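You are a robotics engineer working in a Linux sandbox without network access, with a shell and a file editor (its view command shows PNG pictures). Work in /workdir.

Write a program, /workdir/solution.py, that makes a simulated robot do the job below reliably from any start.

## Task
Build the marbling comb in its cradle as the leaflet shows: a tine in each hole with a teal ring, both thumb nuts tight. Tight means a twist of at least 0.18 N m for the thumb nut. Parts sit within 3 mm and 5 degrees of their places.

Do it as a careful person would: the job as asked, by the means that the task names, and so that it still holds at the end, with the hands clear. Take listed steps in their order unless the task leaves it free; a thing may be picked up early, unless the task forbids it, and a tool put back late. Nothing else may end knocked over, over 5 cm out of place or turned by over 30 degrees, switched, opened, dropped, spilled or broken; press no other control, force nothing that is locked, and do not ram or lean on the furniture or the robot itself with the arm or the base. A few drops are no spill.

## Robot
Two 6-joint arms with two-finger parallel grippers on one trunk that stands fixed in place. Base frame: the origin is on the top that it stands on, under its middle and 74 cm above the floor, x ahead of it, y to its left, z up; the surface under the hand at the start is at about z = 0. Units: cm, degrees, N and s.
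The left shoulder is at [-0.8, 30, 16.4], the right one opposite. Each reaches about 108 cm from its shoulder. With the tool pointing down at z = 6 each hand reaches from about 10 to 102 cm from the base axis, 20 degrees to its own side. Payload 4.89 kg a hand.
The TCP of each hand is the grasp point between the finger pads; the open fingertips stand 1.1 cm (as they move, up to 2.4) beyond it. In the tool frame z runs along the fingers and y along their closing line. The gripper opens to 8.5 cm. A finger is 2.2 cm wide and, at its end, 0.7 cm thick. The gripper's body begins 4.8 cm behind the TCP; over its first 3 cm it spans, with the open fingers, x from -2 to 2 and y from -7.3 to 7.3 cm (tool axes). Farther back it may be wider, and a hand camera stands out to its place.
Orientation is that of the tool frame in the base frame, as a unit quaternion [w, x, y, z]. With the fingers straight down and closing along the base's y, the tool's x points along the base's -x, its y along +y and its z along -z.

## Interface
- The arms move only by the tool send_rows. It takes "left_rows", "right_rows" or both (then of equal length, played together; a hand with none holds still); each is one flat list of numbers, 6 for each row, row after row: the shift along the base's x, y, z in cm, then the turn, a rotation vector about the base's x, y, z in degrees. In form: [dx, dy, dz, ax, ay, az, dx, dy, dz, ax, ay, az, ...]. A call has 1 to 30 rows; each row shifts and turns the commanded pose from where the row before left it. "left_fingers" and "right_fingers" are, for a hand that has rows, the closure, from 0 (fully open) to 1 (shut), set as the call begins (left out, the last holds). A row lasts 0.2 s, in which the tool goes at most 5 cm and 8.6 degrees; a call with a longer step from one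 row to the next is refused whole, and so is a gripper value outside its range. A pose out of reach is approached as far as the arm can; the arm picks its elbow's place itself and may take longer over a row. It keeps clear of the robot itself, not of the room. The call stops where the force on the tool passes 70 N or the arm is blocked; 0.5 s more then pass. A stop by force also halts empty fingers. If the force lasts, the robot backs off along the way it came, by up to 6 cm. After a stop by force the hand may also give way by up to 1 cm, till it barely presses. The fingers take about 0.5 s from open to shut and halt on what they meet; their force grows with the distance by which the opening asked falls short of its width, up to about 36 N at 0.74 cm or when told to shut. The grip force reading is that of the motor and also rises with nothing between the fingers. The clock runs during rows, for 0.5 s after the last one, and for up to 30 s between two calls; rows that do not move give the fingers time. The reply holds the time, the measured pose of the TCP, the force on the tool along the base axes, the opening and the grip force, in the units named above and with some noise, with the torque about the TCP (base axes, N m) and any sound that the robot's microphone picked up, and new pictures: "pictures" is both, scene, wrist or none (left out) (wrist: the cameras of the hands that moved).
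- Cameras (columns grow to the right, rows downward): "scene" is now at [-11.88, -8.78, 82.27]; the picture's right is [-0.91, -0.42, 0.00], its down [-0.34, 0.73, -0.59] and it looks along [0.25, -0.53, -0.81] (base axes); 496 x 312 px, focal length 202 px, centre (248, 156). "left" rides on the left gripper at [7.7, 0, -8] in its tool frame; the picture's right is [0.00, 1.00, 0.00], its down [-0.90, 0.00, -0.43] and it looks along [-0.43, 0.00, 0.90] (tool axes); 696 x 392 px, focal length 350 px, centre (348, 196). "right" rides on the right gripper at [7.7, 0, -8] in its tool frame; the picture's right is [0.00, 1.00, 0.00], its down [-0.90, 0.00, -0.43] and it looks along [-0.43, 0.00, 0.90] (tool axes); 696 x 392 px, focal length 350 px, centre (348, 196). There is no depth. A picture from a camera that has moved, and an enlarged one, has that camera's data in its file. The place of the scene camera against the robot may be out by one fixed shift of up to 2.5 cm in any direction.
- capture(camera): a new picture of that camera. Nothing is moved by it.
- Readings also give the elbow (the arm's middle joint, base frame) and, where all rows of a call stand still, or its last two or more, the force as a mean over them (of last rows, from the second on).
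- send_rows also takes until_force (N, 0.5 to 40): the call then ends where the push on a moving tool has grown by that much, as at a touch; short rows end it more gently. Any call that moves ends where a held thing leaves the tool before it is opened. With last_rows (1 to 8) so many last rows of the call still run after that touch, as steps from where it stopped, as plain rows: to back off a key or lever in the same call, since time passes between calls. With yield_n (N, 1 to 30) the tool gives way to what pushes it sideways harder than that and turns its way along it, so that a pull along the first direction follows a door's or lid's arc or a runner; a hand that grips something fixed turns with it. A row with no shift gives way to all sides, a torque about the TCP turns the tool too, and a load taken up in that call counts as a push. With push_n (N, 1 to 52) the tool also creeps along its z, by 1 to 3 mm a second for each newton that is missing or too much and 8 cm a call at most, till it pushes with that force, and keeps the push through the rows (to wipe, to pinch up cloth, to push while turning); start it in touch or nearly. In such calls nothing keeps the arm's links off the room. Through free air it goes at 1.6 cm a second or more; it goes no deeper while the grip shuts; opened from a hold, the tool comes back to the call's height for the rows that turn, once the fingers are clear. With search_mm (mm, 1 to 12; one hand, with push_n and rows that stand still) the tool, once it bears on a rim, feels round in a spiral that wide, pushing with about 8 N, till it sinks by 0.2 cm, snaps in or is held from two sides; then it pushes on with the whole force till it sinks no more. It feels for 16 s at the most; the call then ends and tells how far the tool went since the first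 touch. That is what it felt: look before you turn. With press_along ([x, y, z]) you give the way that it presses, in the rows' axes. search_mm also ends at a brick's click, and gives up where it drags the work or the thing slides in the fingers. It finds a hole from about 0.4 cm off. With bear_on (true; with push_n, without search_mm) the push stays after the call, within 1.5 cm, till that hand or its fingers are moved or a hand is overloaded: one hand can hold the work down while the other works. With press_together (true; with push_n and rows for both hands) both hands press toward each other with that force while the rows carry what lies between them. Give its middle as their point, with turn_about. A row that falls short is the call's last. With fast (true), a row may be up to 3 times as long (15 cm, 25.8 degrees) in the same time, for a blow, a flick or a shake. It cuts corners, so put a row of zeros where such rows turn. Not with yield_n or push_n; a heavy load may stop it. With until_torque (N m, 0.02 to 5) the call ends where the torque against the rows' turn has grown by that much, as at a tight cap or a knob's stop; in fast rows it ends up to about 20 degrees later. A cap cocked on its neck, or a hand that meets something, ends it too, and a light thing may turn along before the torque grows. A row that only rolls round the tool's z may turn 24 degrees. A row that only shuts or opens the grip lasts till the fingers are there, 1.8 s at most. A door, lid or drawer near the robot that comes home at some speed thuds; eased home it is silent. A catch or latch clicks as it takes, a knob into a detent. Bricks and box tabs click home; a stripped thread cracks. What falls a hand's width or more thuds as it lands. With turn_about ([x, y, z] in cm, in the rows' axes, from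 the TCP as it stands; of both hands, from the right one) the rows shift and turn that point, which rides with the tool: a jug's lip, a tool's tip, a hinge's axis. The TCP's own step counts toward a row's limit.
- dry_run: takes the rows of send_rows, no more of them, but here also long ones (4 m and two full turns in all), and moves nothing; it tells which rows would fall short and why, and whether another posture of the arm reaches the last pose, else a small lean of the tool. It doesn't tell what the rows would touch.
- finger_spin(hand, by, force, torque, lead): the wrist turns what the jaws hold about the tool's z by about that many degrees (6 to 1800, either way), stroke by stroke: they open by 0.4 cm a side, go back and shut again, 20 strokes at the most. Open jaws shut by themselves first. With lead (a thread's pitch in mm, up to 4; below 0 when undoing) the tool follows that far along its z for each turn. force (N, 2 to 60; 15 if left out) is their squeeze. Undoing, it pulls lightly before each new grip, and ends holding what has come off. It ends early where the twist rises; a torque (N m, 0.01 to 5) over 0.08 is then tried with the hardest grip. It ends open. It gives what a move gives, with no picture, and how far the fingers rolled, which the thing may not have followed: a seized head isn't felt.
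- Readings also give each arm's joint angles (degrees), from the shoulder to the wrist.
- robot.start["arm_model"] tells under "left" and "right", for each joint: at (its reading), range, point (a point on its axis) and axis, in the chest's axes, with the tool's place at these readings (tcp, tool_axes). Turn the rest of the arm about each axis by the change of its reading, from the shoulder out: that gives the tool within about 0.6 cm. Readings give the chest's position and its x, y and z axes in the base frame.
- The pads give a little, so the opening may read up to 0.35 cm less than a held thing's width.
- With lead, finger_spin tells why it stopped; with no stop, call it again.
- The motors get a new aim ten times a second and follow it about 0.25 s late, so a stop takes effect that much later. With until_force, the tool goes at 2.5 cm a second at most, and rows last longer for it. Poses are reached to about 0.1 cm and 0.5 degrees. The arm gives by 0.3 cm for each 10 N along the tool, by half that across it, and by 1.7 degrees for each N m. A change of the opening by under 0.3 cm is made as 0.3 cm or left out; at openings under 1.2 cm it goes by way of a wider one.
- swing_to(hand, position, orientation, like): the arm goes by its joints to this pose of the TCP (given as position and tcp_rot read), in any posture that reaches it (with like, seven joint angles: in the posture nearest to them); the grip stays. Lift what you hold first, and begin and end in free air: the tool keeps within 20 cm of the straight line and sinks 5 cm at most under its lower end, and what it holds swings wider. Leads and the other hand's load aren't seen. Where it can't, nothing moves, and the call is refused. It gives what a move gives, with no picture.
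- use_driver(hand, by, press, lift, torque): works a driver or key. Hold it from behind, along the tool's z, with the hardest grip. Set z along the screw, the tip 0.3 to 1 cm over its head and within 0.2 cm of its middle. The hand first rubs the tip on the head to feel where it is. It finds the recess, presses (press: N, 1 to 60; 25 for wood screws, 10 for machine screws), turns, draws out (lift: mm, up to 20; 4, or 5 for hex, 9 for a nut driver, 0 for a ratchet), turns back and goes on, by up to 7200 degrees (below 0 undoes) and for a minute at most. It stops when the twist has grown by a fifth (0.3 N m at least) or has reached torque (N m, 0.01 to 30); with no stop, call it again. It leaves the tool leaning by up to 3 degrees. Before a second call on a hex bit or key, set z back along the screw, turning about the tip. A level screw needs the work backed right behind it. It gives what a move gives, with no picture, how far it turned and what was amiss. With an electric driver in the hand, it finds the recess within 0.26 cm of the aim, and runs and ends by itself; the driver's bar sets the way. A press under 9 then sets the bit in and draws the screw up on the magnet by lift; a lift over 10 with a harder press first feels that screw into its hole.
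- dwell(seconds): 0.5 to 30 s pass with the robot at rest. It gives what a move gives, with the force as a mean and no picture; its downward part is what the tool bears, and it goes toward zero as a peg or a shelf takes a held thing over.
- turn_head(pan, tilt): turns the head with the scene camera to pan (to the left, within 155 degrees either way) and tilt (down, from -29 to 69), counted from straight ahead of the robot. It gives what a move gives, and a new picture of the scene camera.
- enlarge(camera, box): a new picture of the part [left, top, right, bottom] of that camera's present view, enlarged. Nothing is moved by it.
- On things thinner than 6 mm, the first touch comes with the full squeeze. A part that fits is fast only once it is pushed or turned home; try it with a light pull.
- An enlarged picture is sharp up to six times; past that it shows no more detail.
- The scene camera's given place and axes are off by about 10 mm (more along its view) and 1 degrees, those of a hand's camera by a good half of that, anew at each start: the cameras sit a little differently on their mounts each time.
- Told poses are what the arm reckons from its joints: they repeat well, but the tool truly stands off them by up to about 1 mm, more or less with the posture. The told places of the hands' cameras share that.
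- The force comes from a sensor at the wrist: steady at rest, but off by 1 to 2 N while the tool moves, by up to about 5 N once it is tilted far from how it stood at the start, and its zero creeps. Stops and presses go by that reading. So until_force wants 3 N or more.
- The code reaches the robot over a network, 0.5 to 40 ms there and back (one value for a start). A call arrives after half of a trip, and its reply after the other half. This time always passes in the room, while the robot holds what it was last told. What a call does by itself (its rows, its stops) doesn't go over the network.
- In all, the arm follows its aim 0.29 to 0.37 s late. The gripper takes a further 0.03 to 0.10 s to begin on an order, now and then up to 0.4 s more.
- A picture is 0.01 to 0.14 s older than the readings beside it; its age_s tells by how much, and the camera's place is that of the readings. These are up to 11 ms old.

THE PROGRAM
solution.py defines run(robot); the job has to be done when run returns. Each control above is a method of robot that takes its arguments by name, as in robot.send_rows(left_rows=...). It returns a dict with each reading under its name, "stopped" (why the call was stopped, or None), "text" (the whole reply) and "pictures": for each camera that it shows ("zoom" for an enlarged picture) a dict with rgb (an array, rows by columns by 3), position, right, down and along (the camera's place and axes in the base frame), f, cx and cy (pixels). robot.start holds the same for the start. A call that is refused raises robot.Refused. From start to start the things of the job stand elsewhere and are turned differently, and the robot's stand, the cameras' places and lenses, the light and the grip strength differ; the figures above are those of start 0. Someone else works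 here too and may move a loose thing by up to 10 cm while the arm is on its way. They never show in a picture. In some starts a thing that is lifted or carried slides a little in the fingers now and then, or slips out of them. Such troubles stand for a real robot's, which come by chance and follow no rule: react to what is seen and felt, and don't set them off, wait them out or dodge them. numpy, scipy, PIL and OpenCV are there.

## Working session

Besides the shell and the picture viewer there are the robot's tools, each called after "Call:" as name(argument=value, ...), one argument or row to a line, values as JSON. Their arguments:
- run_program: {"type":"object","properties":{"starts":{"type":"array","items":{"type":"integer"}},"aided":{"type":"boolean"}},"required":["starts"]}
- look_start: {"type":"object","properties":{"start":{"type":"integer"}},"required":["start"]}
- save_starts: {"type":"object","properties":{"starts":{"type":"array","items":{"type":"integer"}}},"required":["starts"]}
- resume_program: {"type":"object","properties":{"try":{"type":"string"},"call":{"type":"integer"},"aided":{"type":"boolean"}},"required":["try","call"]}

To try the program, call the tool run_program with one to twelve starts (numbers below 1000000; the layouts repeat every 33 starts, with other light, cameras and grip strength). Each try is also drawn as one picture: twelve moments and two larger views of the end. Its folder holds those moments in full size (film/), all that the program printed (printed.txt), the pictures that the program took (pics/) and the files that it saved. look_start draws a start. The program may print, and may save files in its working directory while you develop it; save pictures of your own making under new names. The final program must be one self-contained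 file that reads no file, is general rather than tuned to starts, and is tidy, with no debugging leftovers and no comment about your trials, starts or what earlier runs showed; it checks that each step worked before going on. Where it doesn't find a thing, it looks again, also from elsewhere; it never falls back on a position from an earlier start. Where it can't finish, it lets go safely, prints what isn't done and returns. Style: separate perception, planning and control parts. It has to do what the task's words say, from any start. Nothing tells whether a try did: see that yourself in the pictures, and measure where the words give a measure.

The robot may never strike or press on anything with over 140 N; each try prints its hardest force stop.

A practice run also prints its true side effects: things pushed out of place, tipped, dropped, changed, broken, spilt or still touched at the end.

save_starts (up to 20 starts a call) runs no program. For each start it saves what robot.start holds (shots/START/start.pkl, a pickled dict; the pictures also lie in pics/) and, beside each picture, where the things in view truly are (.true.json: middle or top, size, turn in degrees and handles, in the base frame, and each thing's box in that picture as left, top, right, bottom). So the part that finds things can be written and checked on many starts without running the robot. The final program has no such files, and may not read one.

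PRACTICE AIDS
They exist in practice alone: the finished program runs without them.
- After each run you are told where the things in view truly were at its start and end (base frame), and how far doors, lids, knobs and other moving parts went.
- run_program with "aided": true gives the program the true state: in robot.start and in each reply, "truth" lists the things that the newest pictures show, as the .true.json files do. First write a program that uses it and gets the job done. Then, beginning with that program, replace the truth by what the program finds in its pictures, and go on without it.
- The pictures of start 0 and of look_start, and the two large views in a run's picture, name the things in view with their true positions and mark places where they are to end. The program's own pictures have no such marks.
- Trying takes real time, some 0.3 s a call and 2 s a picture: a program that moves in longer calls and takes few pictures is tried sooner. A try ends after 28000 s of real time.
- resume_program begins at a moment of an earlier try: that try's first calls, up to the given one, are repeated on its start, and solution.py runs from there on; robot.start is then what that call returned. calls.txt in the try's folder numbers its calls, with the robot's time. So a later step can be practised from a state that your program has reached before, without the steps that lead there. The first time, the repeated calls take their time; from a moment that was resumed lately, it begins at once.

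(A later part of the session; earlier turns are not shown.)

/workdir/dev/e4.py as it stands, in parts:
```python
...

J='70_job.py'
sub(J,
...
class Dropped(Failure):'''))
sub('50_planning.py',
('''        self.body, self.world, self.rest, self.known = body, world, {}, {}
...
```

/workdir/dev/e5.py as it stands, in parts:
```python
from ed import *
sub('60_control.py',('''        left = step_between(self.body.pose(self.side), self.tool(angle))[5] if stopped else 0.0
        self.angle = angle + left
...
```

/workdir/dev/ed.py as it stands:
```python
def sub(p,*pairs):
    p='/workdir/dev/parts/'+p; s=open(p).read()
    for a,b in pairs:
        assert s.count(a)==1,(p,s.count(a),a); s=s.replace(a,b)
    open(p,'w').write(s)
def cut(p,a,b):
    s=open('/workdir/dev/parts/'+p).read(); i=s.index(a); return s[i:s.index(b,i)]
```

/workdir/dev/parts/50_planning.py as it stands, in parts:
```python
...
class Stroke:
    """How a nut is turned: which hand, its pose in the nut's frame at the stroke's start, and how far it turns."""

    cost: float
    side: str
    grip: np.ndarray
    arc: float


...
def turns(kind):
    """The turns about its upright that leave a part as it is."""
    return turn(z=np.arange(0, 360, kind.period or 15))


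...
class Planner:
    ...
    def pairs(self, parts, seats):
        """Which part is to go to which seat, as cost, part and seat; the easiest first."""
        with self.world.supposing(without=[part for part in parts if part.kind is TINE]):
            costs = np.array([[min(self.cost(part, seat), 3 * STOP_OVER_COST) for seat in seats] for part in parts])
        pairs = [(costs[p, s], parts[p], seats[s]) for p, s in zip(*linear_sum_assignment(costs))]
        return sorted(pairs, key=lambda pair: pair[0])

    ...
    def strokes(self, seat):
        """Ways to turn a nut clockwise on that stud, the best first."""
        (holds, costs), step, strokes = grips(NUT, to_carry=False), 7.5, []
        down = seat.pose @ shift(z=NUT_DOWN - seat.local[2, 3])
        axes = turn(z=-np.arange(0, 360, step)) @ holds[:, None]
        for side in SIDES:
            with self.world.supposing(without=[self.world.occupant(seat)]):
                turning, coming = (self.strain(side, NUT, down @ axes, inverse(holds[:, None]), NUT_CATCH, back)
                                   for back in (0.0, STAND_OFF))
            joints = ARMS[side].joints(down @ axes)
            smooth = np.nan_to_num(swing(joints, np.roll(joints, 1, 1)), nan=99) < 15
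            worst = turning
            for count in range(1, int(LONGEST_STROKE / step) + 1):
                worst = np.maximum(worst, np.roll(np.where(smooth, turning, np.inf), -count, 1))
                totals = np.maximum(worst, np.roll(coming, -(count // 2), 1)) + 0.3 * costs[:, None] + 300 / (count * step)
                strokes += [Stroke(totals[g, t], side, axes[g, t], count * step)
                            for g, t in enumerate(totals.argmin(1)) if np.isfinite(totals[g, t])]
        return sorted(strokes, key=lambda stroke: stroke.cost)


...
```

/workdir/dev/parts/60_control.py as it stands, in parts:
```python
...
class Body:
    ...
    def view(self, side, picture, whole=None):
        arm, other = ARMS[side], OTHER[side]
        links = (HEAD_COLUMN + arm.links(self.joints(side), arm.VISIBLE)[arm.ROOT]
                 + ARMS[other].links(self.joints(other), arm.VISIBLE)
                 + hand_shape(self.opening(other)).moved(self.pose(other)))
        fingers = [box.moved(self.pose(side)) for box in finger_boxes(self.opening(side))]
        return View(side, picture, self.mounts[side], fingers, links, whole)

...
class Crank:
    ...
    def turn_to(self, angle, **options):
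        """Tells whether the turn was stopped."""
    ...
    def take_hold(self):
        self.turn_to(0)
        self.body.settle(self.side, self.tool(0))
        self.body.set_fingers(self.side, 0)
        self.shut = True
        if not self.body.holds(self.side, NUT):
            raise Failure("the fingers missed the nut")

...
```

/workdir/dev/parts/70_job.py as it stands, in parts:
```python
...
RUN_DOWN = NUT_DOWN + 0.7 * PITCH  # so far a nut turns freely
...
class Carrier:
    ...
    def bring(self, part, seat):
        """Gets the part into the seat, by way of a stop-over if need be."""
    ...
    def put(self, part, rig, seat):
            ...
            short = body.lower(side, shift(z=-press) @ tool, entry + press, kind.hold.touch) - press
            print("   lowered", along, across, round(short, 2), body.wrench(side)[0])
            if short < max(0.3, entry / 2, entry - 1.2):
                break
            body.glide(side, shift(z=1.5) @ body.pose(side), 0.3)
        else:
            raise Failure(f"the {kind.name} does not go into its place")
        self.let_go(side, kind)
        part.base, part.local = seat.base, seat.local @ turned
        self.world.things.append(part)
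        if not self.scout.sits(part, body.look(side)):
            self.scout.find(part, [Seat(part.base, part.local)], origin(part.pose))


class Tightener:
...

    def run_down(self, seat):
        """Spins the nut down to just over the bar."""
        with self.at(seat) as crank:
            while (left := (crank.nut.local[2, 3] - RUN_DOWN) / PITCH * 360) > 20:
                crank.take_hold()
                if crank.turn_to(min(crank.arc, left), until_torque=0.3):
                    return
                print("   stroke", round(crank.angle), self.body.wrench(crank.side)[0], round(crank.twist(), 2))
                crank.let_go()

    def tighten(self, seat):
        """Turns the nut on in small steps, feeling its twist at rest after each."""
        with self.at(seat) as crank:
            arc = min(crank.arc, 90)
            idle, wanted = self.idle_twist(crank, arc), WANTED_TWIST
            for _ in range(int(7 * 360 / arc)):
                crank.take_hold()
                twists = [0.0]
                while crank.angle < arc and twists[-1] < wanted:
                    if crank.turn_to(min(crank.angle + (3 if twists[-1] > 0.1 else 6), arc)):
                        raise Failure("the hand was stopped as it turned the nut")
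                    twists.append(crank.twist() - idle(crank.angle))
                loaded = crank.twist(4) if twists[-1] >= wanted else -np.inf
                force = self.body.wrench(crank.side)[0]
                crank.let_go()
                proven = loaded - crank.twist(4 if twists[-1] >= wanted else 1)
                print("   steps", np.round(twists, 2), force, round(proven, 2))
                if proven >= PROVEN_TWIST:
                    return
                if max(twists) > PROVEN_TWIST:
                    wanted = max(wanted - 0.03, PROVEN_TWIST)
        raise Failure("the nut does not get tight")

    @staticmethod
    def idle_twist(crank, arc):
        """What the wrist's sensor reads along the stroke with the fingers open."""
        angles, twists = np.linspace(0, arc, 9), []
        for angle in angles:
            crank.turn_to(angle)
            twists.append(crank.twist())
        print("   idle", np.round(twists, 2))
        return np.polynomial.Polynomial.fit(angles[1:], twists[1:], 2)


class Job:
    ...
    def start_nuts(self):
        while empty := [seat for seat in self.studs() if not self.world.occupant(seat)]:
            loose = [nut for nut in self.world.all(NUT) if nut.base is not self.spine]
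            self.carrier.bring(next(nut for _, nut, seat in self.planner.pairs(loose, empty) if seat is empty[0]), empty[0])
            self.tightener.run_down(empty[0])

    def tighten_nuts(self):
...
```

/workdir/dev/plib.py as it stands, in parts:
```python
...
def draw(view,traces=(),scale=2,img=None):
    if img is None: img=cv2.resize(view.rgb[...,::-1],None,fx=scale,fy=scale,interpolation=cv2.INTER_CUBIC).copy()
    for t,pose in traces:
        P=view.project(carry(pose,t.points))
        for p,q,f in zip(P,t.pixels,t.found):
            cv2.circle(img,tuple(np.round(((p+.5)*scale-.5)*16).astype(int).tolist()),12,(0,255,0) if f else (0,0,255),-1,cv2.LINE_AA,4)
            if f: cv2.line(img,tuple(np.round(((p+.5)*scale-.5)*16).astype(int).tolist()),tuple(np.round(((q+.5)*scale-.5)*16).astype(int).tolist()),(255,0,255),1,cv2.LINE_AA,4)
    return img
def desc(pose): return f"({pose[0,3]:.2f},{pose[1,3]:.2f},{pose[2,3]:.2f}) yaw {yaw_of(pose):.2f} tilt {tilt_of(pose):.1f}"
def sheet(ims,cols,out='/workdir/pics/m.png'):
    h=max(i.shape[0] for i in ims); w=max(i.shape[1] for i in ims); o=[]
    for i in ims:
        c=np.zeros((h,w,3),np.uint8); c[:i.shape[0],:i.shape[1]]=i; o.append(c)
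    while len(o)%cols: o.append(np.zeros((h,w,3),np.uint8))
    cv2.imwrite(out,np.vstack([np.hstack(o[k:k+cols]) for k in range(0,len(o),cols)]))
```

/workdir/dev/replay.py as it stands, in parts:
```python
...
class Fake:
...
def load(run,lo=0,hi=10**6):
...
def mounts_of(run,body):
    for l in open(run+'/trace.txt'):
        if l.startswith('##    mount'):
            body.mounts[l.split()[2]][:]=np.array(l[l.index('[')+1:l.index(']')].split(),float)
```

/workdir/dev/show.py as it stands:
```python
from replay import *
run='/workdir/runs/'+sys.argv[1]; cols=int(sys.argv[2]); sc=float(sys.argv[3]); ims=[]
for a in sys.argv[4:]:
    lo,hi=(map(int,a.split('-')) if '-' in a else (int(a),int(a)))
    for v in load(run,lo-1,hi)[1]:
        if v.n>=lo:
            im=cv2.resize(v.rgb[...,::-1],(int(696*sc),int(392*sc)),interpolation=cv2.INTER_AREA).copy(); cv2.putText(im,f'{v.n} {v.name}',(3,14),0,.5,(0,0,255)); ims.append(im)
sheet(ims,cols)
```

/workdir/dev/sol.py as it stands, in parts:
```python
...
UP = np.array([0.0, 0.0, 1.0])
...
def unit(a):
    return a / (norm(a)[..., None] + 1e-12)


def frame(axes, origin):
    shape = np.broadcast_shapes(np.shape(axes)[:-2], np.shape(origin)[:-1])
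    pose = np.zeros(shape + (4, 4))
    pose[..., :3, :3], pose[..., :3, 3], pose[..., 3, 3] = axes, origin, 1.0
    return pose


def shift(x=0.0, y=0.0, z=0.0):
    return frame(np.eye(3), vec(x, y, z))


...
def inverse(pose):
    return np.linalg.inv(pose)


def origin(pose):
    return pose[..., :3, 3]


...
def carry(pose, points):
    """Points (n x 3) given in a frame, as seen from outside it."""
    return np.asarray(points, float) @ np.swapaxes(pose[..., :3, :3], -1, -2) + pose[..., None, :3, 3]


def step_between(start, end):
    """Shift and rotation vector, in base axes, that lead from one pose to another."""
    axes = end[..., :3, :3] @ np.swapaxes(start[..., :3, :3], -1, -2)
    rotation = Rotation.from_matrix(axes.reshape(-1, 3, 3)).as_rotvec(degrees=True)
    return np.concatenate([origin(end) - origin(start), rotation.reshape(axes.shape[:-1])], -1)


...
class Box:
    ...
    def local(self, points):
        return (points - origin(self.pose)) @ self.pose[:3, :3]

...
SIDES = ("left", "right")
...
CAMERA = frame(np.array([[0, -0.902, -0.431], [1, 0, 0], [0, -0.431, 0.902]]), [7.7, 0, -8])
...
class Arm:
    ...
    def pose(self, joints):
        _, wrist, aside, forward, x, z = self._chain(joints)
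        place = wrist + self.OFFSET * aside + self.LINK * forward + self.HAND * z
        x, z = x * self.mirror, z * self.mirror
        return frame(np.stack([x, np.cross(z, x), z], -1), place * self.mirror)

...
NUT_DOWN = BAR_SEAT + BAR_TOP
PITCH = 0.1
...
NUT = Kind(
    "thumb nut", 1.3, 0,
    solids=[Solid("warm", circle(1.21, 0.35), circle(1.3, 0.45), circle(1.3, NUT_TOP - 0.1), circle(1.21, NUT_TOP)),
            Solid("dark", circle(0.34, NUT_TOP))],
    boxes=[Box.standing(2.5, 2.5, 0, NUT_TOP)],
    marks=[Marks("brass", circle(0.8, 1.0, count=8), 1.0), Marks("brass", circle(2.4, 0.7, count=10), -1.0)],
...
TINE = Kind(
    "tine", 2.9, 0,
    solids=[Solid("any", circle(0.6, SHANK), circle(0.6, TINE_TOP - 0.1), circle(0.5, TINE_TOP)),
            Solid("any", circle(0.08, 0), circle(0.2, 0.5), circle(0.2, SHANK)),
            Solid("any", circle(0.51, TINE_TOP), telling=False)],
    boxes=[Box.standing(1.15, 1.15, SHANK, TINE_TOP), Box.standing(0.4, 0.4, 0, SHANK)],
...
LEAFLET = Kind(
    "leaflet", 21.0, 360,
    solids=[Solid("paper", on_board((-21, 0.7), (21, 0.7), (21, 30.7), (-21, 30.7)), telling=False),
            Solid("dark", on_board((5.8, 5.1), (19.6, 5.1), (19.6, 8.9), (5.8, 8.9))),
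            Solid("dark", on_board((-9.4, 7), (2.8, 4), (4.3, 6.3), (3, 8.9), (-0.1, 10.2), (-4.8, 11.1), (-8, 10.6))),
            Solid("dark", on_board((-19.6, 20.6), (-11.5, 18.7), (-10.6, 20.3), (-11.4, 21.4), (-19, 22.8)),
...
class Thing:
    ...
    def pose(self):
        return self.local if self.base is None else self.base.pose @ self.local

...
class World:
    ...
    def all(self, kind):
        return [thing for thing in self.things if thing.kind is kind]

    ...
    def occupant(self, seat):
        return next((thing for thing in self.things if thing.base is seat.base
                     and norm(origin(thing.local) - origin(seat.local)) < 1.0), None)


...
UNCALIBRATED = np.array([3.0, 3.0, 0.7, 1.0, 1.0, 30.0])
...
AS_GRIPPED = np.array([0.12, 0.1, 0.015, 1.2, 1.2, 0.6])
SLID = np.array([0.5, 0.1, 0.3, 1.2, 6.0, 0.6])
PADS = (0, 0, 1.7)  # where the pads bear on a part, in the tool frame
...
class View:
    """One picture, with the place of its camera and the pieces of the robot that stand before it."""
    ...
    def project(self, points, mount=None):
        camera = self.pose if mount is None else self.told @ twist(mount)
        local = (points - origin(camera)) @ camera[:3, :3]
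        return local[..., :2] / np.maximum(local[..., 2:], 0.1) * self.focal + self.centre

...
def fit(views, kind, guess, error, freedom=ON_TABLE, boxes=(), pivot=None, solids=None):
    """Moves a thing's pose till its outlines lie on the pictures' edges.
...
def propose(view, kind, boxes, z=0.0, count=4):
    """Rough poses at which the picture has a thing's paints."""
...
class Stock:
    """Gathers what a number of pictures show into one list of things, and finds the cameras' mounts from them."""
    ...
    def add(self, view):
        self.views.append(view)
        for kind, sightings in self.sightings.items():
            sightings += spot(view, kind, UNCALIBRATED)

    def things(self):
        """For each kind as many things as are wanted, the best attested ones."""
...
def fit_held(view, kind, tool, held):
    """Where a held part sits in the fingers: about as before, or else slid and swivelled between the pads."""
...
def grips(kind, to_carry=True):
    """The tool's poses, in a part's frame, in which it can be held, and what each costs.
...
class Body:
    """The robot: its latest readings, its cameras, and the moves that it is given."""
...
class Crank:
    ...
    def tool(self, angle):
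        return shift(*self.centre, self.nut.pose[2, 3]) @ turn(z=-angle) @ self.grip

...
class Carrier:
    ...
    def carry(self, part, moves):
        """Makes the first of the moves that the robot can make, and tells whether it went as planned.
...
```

View /workdir/pics/m.png

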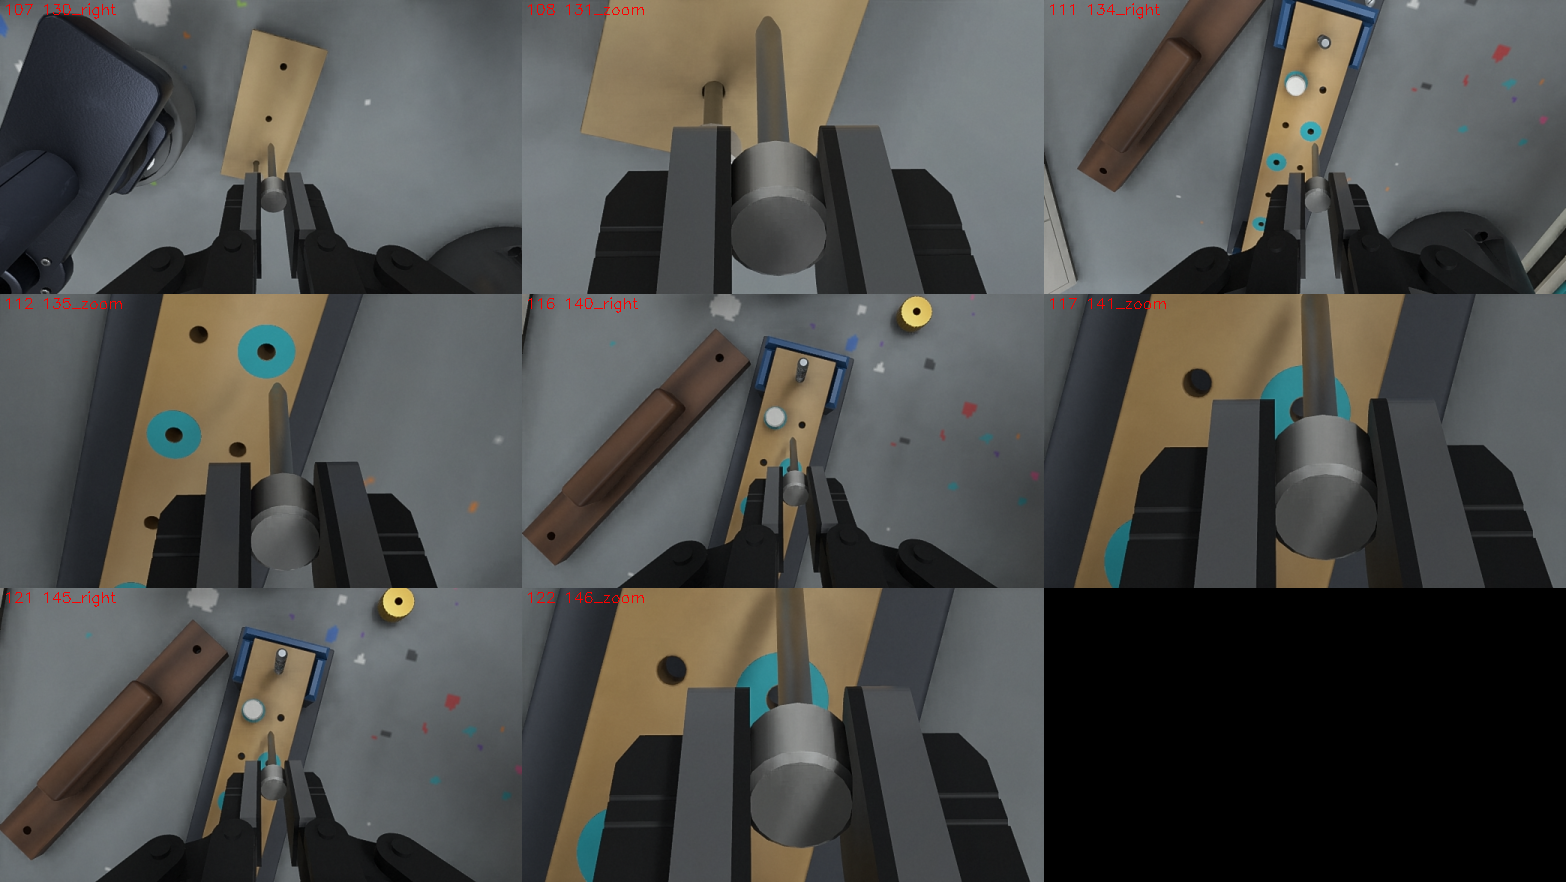

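```bash
cd /workdir/dev; cat > t16.py <<'E'
from replay import *
run='/workdir/runs/029_start23'
b,views,_=load(run,100,123); mounts_of(run,b)
V={v.n:v for v in views}
hold=grips(TINE)[0][0]; held=inverse(hold)
v=V[108]; f=fit_held(v,TINE,v.tool,held); print(f.shown,step_between(held,inverse(v.tool)@f.pose)); held=inverse(v.tool)@f.pose
ims=[draw(v,[(f.traces[0],f.pose)],1)]
for n in (112,117):
    v=V[n]; tool=v.tool
    across = unit(held[1, :3] * [1, 1, 0]); pivot = frame(np.stack([np.cross(across, UP), across, UP], 1), carry(inverse(held), [PADS])[0])
    for err,fr in ((0.25,AS_GRIPPED),(0.3,SLID)):
        f=fit([v],TINE,tool@held,err,fr,pivot=pivot); print(n,f.shown,f.in_view,step_between(held,inverse(tool)@f.pose)); ims.append(draw(v,[(f.traces[0],f.pose)],1))
    f=fit_held(v,TINE,tool,held); print(n,f.shown,f.in_view,step_between(held,inverse(tool)@f.pose)); ims.append(draw(v,[(f.traces[0],f.pose)],1))
sheet([i[:,180:520] for i in ims],4)
E
python3 t16.py
```

```text
0.9478260869565217 [ 0.013 -0.01  -0.01  -0.956 -0.732 -0.   ]
112 0.489188231123715 0.8079470198675497 [ 0.134 -0.163 -0.004  2.687 -0.179  0.037]
112 0.47024623803009574 0.7947019867549668 [ 0.133 -0.173 -0.156  2.716 -1.557  0.061]
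112 0.6321684587813621 0.7101449275362319 [ -0.46   -0.07   -0.573   3.395 -10.582   0.398]
117 0.49580472921434016 0.7142857142857143 [ 0.092 -0.128  0.003  1.11  -0.352  0.02 ]
117 0.42715123859191656 0.7798165137614679 [-0.112 -0.146 -0.218  3.11  -4.058  0.108]
117 0.7415356151711379 0.7105263157894737 [ 0.194 -0.175 -0.272  4.475 -1.221 -0.157]
```

View /workdir/pics/m.png

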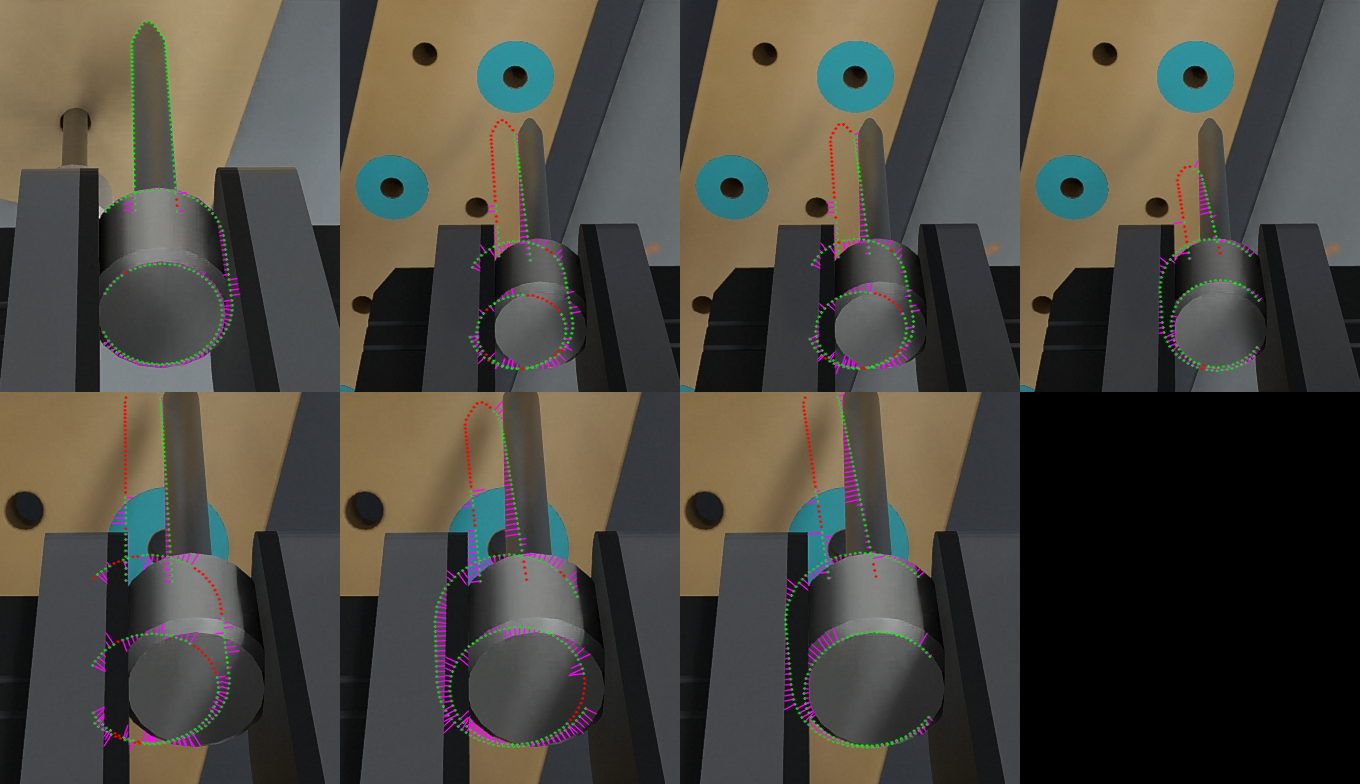

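```bash
cd /workdir/dev; cat > t17.py <<'E'
from replay import *
run='/workdir/runs/029_start23'
b,views,_=load(run,60,160); mounts_of(run,b)
for v in views:
    rel=inverse(v.tool)@v.told
    pad=v.project(carry(v.tool,[(0,0,1.9)]))[0]
    print(v.n,v.name,step_between(CAMERA,rel),round(v.focal),v.centre,pad, v.state[v.side+'_tcp_rot'])
E
python3 t17.py; grep -n "^11[0-2] \|^10[7-9] " ../runs/029_start23/calls.txt | cut -c1-200
```

```text
60 077_right [-0.064 -0.104  0.041 -0.022 -0.065  0.112] 350 [347.5 195.5] [365.312 260.348] [0.004, 0.924, 0.384, 0.004]
63 080_right [-0.135 -0.116  0.048 -0.054  0.036  0.045] 350 [347.5 195.5] [365.277 259.351] [-0.02, 0.964, 0.259, 0.063]
68 086_right [-0.122 -0.104  0.101  0.011 -0.065 -0.035] 350 [347.5 195.5] [365.01  259.966] [0.003, 0.981, 0.192, 0.0]
70 088_right [-0.172 -0.079  0.063  0.013 -0.068  0.137] 350 [347.5 195.5] [364.904 257.983] [-0.001, 0.98, 0.198, 0.0]
77 096_right [-0.092 -0.105  0.073  0.008 -0.047 -0.022] 350 [347.5 195.5] [365.02  260.351] [-0.001, 0.981, 0.192, 0.0]
78 097_zoom [-0.092 -0.105  0.073  0.008 -0.047 -0.022] 1291 [279.4  37.2] [343.928 276.049] [-0.001, 0.981, 0.192, 0.0]
81 101_right [-0.065 -0.119  0.066 -0.003 -0.061  0.028] 350 [347.5 195.5] [365.571 260.795] [-0.012, 0.925, 0.38, 0.004]
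82 102_zoom [-0.065 -0.119  0.066  0.002 -0.057  0.031] 957 [313.4 139.5] [362.832 317.826] [-0.012, 0.925, 0.38, 0.004]
86 106_right [-0.1   -0.134  0.079  0.03  -0.01   0.06 ] 350 [347.5 195.5] [366.376 260.504] [-0.012, 0.925, 0.38, 0.005]
87 107_zoom [-0.107 -0.141  0.079  0.025 -0.005  0.059] 1012 [314.3 127.6] [369.375 314.902] [-0.012, 0.925, 0.38, 0.005]
94 115_right [-0.073 -0.156  0.086 -0.083 -0.043 -0.043] 350 [347.5 195.5] [366.021 261.094] [-0.013, 0.925, 0.379, 0.005]
98 120_right [-0.115 -0.128  0.066  0.034  0.    -0.033] 350 [347.5 195.5] [365.825 259.95 ] [-0.002, 0.947, 0.322, -0.001]
100 122_right [-0.112 -0.088  0.041 -0.036  0.076  0.094] 350 [347.5 195.5] [364.7   260.085] [-0.002, 0.946, 0.323, -0.002]
107 130_right [-0.118 -0.156  0.063 -0.041  0.076  0.035] 350 [347.5 195.5] [366.577 260.317] [0.0, 0.947, 0.322, 0.003]
108 131_zoom [-0.118 -0.156  0.063 -0.037  0.082  0.036] 1305 [278.6  41. ] [349.727 282.41 ] [0.0, 0.947, 0.322, 0.003]
111 134_right [0.038 0.158 0.094 0.008 0.045 0.003] 350 [347.5 195.5] [357.011 264.73 ] [-0.004, -0.501, 0.865, -0.011]
112 135_zoom [ 0.038  0.158  0.094  0.004  0.046 -0.004] 946 [334.  132.1] [359.52  318.884] [-0.004, -0.501, 0.865, -0.011]
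116 140_right [-0.017  0.156  0.065 -0.015  0.158  0.04 ] 350 [347.5 195.5] [357.089 263.564] [-0.191, -0.488, 0.844, -0.117]
117 141_zoom [-0.017  0.156  0.065 -0.015  0.158  0.04 ] 1402 [307.5   3.5] [345.858 275.776] [-0.191, -0.488, 0.844, -0.117]
121 145_right [0.021 0.14  0.076 0.088 0.083 0.005] 350 [347.5 195.5] [357.972 264.207] [-0.188, -0.487, 0.845, -0.118]
122 146_zoom [0.021 0.14  0.076 0.088 0.083 0.005] 1402 [303.5  -4.5] [345.391 270.348] [-0.188, -0.487, 0.845, -0.118]
129 154_right [ 0.003  0.122  0.048 -0.07   0.113 -0.002] 350 [347.5 195.5] [357.632 263.429] [-0.189, -0.486, 0.844, -0.123]
130 155_zoom [ 0.003  0.122  0.048 -0.07   0.113 -0.002] 1402 [303.5   3.5] [344.03  275.236] [-0.189, -0.486, 0.844, -0.123]
139 165_right [-0.003  0.163  0.067  0.024  0.151  0.092] 350 [347.5 195.5] [357.278 263.891] [-0.191, -0.486, 0.844, -0.126]
140 166_zoom [-0.003  0.163  0.067  0.024  0.151  0.092] 1402 [299.5 -12.5] [338.616 261.082] [-0.191, -0.486, 0.844, -0.126]
147 174_right [ 0.005  0.134  0.057 -0.05   0.186  0.118] 350 [347.5 195.5] [357.893 264.157] [-0.188, -0.485, 0.844, -0.132]
148 175_zoom [ 0.005  0.134  0.057 -0.05   0.186  0.118] 1402 [299.5  -8.5] [341.075 266.149] [-0.188, -0.485, 0.844, -0.132]
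152 180_right [-0.006  0.165  0.062 -0.03   0.186  0.02 ] 350 [347.5 195.5] [356.631 263.958] [-0.188, -0.484, 0.844, -0.132]
153 181_zoom [-0.01   0.179  0.06  -0.026  0.186  0.017] 1402 [283.5  -4.5] [318.388 268.887] [-0.188, -0.484, 0.844, -0.132]
159 187_right [ 0.005  0.127  0.075 -0.036  0.131  0.09 ] 350 [347.5 195.5] [358.067 264.122] [-0.187, -0.486, 0.844, -0.129]
160 188_zoom [ 0.001  0.119  0.073 -0.047  0.121  0.088] 1402 [287.5   3.5] [330.561 277.144] [-0.187, -0.486, 0.844, -0.129]
107:107 185.6 s capture
108:108 185.6 s enlarge
109:109 185.9 s dry_run
110:110 191.1 s send_rows
111:111 191.1 s capture
112:112 191.2 s enlarge
```

```bash
cd /workdir/dev; cat ../runs/029_start23/pics/134_right.json; echo; cat > t18.py <<'E'
from replay import *
import json
for run in sorted(glob.glob('/workdir/runs/029_*'))+['/workdir/runs/025_start7']:
    first,log=pickle.load(open(run+'/states.pkl','rb'))
    files=[f[:-4] for f in sorted(glob.glob(run+'/pics/*.png'),key=lambda f:int(f.split('/')[-1].split('_')[0])) if '/000_' not in f]
    b=Body(Fake(first))
    for side in SIDES:
        A=[];y=[];yj=[];rot=[]
        for (c,cam,st),f in zip(log,files):
            if c!='capture' or cam!=side: continue
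            b.state=st; T=b.pose(side); j=json.load(open(f+'.json')); 
            p=np.array(j['position'] if 'position' in j else j['camera']['position'])
            A.append(np.hstack([T[:3,:3],np.eye(3)])); y.append(p-origin(T))
        if len(A)<6: continue
        A=np.vstack(A); y=np.concatenate(y); x=np.linalg.lstsq(A,y,rcond=None)[0]
        print(run[-11:],side,len(y)//3,'tool',x[:3],'base',x[3:],'rms',(y-A@x).reshape(-1,3).std(0), first['chest position'])
E
python3 t18.py
```

```text
{"position": [5.78, 11.4, 23.84], "right": [-0.8673, 0.4975, -0.0152], "down": [0.4474, 0.7927, 0.4141], "along": [0.218, 0.3524, -0.9101], "f": 350.5, "cx": 348.0, "cy": 196.0, "age_s": 0.074}
/029_start0 left 16 tool [ 7.691 -0.001 -7.992] base [-0.048  0.018  0.083] rms [0.015 0.019 0.02 ] [0.02, 0.0, 16.42]
/029_start0 right 31 tool [ 7.692  0.006 -7.998] base [-0.076  0.109 -0.059] rms [0.016 0.021 0.016] [0.02, 0.0, 16.42]
/029_start2 left 15 tool [ 7.699  0.011 -8.021] base [-0.059 -0.017  0.069] rms [0.016 0.014 0.018] [0.0, 0.0, 16.4]
/029_start2 right 45 tool [ 7.695 -0.005 -7.988] base [-0.113  0.08  -0.053] rms [0.017 0.018 0.016] [0.0, 0.0, 16.4]
029_start23 left 32 tool [ 7.695 -0.    -8.009] base [-0.052 -0.028  0.082] rms [0.017 0.017 0.014] [-0.01, -0.02, 16.4]
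029_start23 right 65 tool [ 7.694 -0.    -8.009] base [-0.149  0.032 -0.077] rms [0.017 0.016 0.017] [-0.01, -0.02, 16.4]
/029_start4 left 41 tool [ 7.694  0.005 -8.012] base [ 0.029 -0.053  0.084] rms [0.016 0.019 0.014] [-0.0, -0.01, 16.4]
/029_start4 right 39 tool [ 7.694 -0.003 -8.001] base [-0.016 -0.163 -0.071] rms [0.017 0.017 0.017] [-0.0, -0.01, 16.4]
/029_start5 right 16 tool [ 7.692  0.    -7.987] base [ 0.116  0.053 -0.036] rms [0.012 0.014 0.011] [-0.0, -0.01, 16.39]
/029_start9 left 6 tool [ 7.702  0.004 -7.992] base [ 0.045 -0.038  0.091] rms [0.012 0.011 0.016] [-0.02, 0.01, 16.41]
/029_start9 right 36 tool [ 7.693  0.    -7.984] base [ 0.036 -0.151 -0.056] rms [0.019 0.014 0.013] [-0.02, 0.01, 16.41]
/025_start7 left 39 tool [ 7.693 -0.005 -7.975] base [-0.006 -0.063  0.126] rms [0.017 0.017 0.018] [-0.0, -0.0, 16.41]
/025_start7 right 48 tool [ 7.694  0.009 -7.996] base [-0.126 -0.114 -0.068] rms [0.017 0.018 0.017] [-0.0, -0.0, 16.41]
```

```bash
cd /workdir/dev; cat > e6.py <<'E'
from ed import *
sub('60_control.py',('''        return View(side, picture, self.mounts[side], fingers, links, whole)''',
'''        picture = dict(picture, position=origin(self.pose(side) @ CAMERA))  # so that pictures and moves agree
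        return View(side, picture, self.mounts[side], fingers, links, whole)'''))
sub('50_planning.py',
('''    """How a nut is turned: which hand, its pose in the nut's frame at the stroke's start, and how far it turns."""''',
 '''    """How a nut is turned: which hand, its pose from the nut's foot at the stroke's start, and how far it turns."""'''),
('''        down = seat.pose @ shift(z=NUT_DOWN - seat.local[2, 3])
''','''        down = shift(*origin(seat.pose) + (NUT_DOWN - seat.local[2, 3]) * UP)
'''))
sub('70_job.py',
('''        part.base, part.local = seat.base, seat.local @ turned
''','''        part.base, part.local = seat.base, seat.local @ turned if kind.period else seat.local
'''),
('''(3 if twists[-1] > 0.1 else 6)''','''(2 if twists[-1] > 0.12 else 4)'''),
('''        while empty := [seat for seat in self.studs() if not self.world.occupant(seat)]:
            loose = [nut for nut in self.world.all(NUT) if nut.base is not self.spine]
            self.carrier.bring(next(nut for _, nut, seat in self.planner.pairs(loose, empty) if seat is empty[0]), empty[0])
            self.tightener.run_down(empty[0])
''','''        """Both nuts go down to the bar before one is tightened, which would tip it."""
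        studs = self.studs()
        for stud in studs:
            empty = [seat for seat in studs if not self.world.occupant(seat)]
            if empty and empty[0] is stud:
                loose = [nut for nut in self.world.all(NUT) if nut.base is not self.spine]
                self.carrier.bring(next(nut for _, nut, seat in self.planner.pairs(loose, empty) if seat is stud), stud)
            if self.tightener.way_left(self.world.occupant(stud)):
                self.tightener.run_down(stud)
'''),
('''            while (left := (crank.nut.local[2, 3] - RUN_DOWN) / PITCH * 360) > 20:
                crank.take_hold()
                if crank.turn_to(min(crank.arc, left), until_torque=0.3):
                    return
''','''            while left := self.way_left(crank.nut):
                crank.take_hold()
                if crank.turn_to(min(crank.arc, left), until_torque=0.3):
                    return
'''),
('''    def run_down(self, seat):''','''    @staticmethod
    def way_left(nut):
        """By how many degrees the nut can still be spun freely."""
        angle = (nut.local[2, 3] - RUN_DOWN) / PITCH * 360
        return angle if angle > 20 else 0

    def run_down(self, seat):'''))
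E
python3 e6.py; sh build.sh; python3 t16.py
cat > t19.py <<'E'
from replay import *
run='/workdir/runs/029_start0'
b,views,_=load(run,0,53); st=Stock()
for v in views:
    st.add(v); th=st.things(); print(v.n,v.name,sorted(t.kind.name[-4:] for t in th))
for k,s in st.sightings.items(): print(k.name,[(f.traces[0].view.n,desc(f.pose)[:22],round(f.shown,2),round(f.in_view,2)) for f in s][:14])
E
python3 t19.py; python3 show.py 029_start0 4 0.6 1-52
```

```text
0.9159663865546219 [ 0.102  0.144 -0.009 -0.786 -0.631 -0.   ]
112 0.9482758620689655 0.7814569536423841 [-0.008 -0.003 -0.006  0.13   0.008  0.001]
112 0.880926724137931 0.7828947368421053 [ 0.098 -0.009 -0.242 -0.034 -0.669  0.009]
112 0.9482758620689655 0.7814569536423841 [-0.008 -0.003 -0.006  0.13   0.008  0.001]
117 0.8907563025210083 0.7354260089686099 [-0.011 -0.007 -0.01   0.035 -0.375  0.006]
117 0.8780487804878048 0.7477876106194691 [ 0.106 -0.015 -0.275 -0.09  -1.081  0.014]
117 0.8907563025210083 0.7354260089686099 [-0.011 -0.007 -0.01   0.035 -0.375  0.006]
1 001_left []
2 002_right ['lder']
5 006_right [' nut', 'lder', 'lder', 'pine']
8 010_right [' nut', 'lder', 'lder', 'pine']
11 014_right [' bar', ' nut', ' nut', 'adle', 'lder', 'lder', 'pine']
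14 018_left [' bar', ' nut', ' nut', 'adle', 'lder', 'lder', 'pine']
17 021_right [' bar', ' nut', ' nut', 'adle', 'lder', 'lder', 'pine']
20 025_right [' bar', ' nut', ' nut', 'adle', 'lder', 'lder', 'pine']
23 029_right [' bar', ' nut', ' nut', 'adle', 'lder', 'lder', 'pine']
26 032_left [' bar', ' nut', ' nut', 'adle', 'lder', 'lder', 'pine']
29 036_left [' bar', ' nut', ' nut', 'adle', 'lder', 'lder', 'pine']
32 040_right [' bar', ' nut', ' nut', 'adle', 'lder', 'lder', 'pine']
35 044_left [' bar', ' nut', ' nut', 'adle', 'lder', 'lder', 'pine']
39 049_left [' bar', ' nut', ' nut', 'adle', 'lder', 'lder', 'pine']
42 053_left [' bar', ' nut', ' nut', 'adle', 'lder', 'lder', 'pine']
46 058_left [' bar', ' nut', ' nut', 'adle', 'lder', 'lder', 'pine']
49 062_left [' bar', ' nut', ' nut', 'adle', 'lder', 'lder', 'pine']
52 066_left [' bar', ' nut', ' nut', 'adle', 'lder', 'lder', 'pine']
53 067_left [' bar', ' nut', ' nut', 'adle', 'lder', 'lder', 'pine']
leaflet [(2, '(56.23,-42.60,0.02) ya', np.float64(0.72), np.float64(0.95)), (17, '(56.26,-42.60,0.08) ya', np.float64(0.79), np.float64(1.0))]
cradle [(11, '(20.58,-45.54,-0.06) y', np.float64(0.9), np.float64(0.7)), (11, '(20.58,-45.54,-0.06) y', np.float64(0.9), np.float64(0.7)), (42, '(20.01,-46.04,-0.64) y', np.float64(0.91), np.float64(0.43))]
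spine [(2, '(26.64,-25.95,0.05) ya', np.float64(1.0), np.float64(0.47)), (5, '(25.88,-26.84,-0.20) y', np.float64(1.0), np.float64(0.99)), (8, '(25.57,-26.57,-0.32) y', np.float64(1.0), np.float64(0.73)), (14, '(26.65,-26.42,-1.19) y', np.float64(0.79), np.float64(0.82)), (17, '(26.67,-25.93,-0.01) y', np.float64(0.92), np.float64(0.45)), (20, '(26.36,-25.82,0.11) ya', np.float64(1.0), np.float64(0.71)), (32, '(26.76,-25.64,-0.11) y', np.float64(1.0), np.float64(0.95)), (39, '(25.78,-26.49,-1.10) y', np.float64(1.0), np.float64(0.92)), (42, '(25.71,-26.43,-1.26) y', np.float64(1.0), np.float64(0.58)), (49, '(27.06,-26.13,-0.88) y', np.float64(0.96), np.float64(0.97))]
tine holder [(2, '(34.49,-79.63,0.15) ya', np.float64(1.0), np.float64(0.71)), (5, '(19.68,-10.10,-0.26) y', np.float64(0.97), np.float64(1.0)), (8, '(19.56,-9.81,0.01) yaw', np.float64(0.94), np.float64(1.0)), (11, '(34.14,-79.39,-0.16) y', np.float64(0.9), np.float64(0.92)), (14, '(20.46,-9.83,-1.37) ya', np.float64(1.0), np.float64(1.0)), (20, '(20.12,-9.25,0.17) yaw', np.float64(0.93), np.float64(0.45)), (23, '(34.19,-80.67,0.06) ya', np.float64(0.98), np.float64(1.0)), (29, '(20.45,-9.93,-1.14) ya', np.float64(0.95), np.float64(1.0)), (35, '(20.44,-8.88,-0.77) ya', np.float64(0.94), np.float64(0.75)), (39, '(19.59,-9.83,-1.01) ya', np.float64(0.94), np.float64(1.0)), (42, '(19.54,-10.05,-1.79) y', np.float64(1.0), np.float64(1.0)), (46, '(20.37,-9.12,-1.07) ya', np.float64(1.0), np.float64(0.82)), (49, '(20.83,-9.60,-1.02) ya', np.float64(0.93), np.float64(1.0)), (52, '(19.79,-9.24,-1.27) ya', np.float64(0.96), np.float64(1.0))]
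handle bar [(5, '(25.89,-26.85,-0.10) y', np.float64(1.0), np.float64(1.0)), (5, '(21.27,-66.30,-0.12) y', np.float64(0.86), np.float64(0.81)), (8, '(25.17,-26.59,-0.67) y', np.float64(0.93), np.float64(0.75)), (11, '(21.62,-65.03,-0.12) y', np.float64(0.94), np.float64(1.0)), (23, '(21.73,-66.31,-0.00) y', np.float64(0.85), np.float64(0.8))]
thumb nut [(2, '(36.32,-45.63,-0.51) y', np.float64(0.79), np.float64(1.0)), (5, '(14.15,-73.64,-0.17) y', np.float64(1.0), np.float64(0.95)), (11, '(35.86,-45.55,0.07) ya', np.float64(0.92), np.float64(0.52)), (17, '(36.29,-45.74,-0.24) y', np.float64(0.86), np.float64(0.96)), (20, '(36.04,-45.49,-0.37) y', np.float64(0.81), np.float64(0.92)), (20, '(59.94,-25.46,0.15) ya', np.float64(0.77), np.float64(0.94)), (23, '(14.55,-73.66,-0.13) y', np.float64(0.79), np.float64(1.0))]
```

View /workdir/pics/m.png

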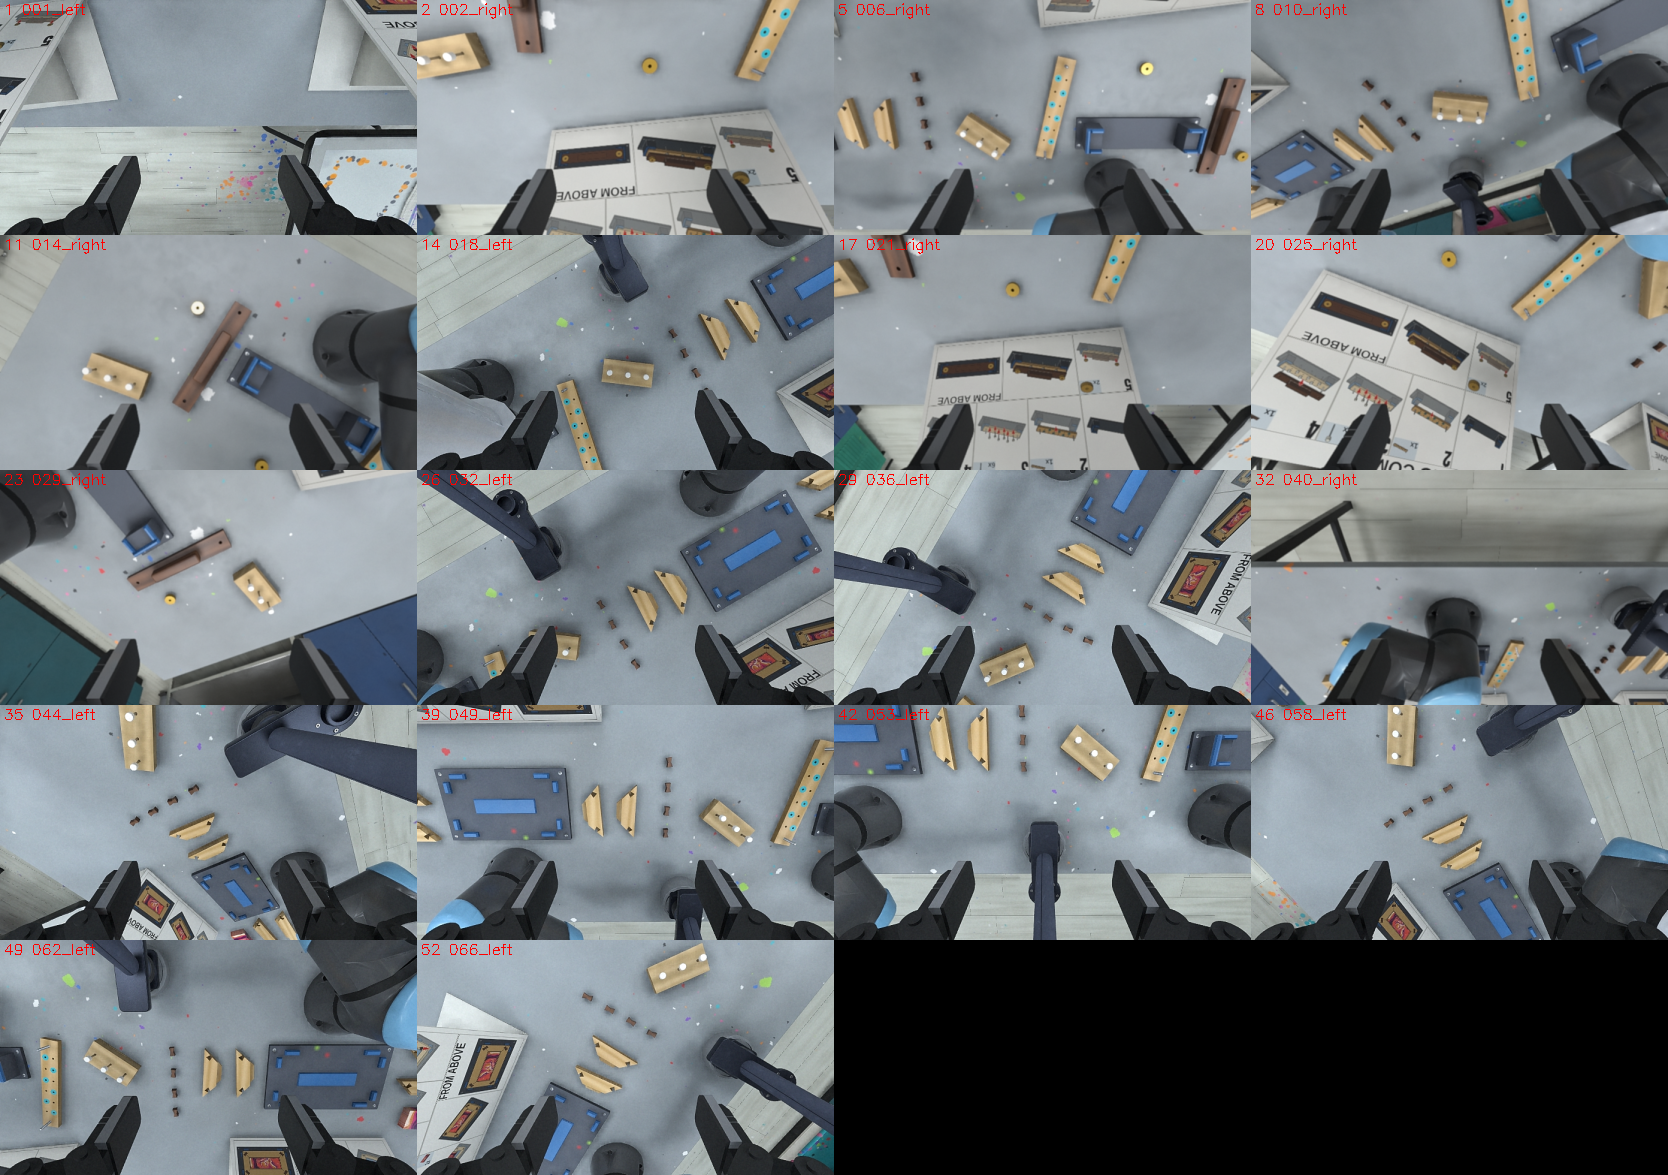

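```bash
cd /workdir/dev; cat > t20.py <<'E'
from replay import *
run='/workdir/runs/029_start0'
b,views,_=load(run,0,21); ims=[]
for v in views:
    if v.n in (2,17,20):
        fs=[fit([v],LEAFLET,g,1.9,UNCALIBRATED) for g in propose(v,LEAFLET,())]
        print(v.n,[(desc(f.pose),round(f.shown,2),round(f.in_view,2)) for f in fs])
        f=max(fs,key=lambda f:f.shown*f.in_view); ims.append(draw(v,[(f.traces[0],f.pose)],2)[200:,100:1200])
sheet(ims,1)
E
python3 t20.py
```

```text
2 [('(56.23,-42.60,0.02) yaw -83.62 tilt 0.4', np.float64(0.72), np.float64(0.95)), ('(54.06,-29.56,0.19) yaw -81.53 tilt 0.3', np.float64(0.21), np.float64(1.0)), ('(73.46,-75.15,0.12) yaw 165.21 tilt 0.1', np.float64(0.13), np.float64(0.48)), ('(54.22,-24.42,0.69) yaw -81.78 tilt 0.3', np.float64(0.13), np.float64(0.96))]
17 [('(56.26,-42.60,0.08) yaw -83.53 tilt 0.1', np.float64(0.79), np.float64(1.0)), ('(83.47,-70.41,0.02) yaw 161.23 tilt 0.2', np.float64(0.23), np.float64(0.81)), ('(82.89,-98.86,-0.11) yaw 176.07 tilt 0.2', np.float64(0.14), np.float64(0.74)), ('(82.56,-56.35,-0.10) yaw -22.85 tilt 0.2', np.float64(0.2), np.float64(0.84))]
20 [('(55.99,-42.46,0.13) yaw -83.48 tilt 0.2', np.float64(0.67), np.float64(1.0)), ('(97.18,-44.63,0.07) yaw -169.41 tilt 0.5', np.float64(0.02), np.float64(0.7)), ('(54.38,-28.05,-0.41) yaw -82.39 tilt 0.7', np.float64(0.35), np.float64(1.0)), ('(75.01,-2.94,-0.73) yaw -87.92 tilt 1.8', np.float64(0.23), np.float64(0.97))]
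```

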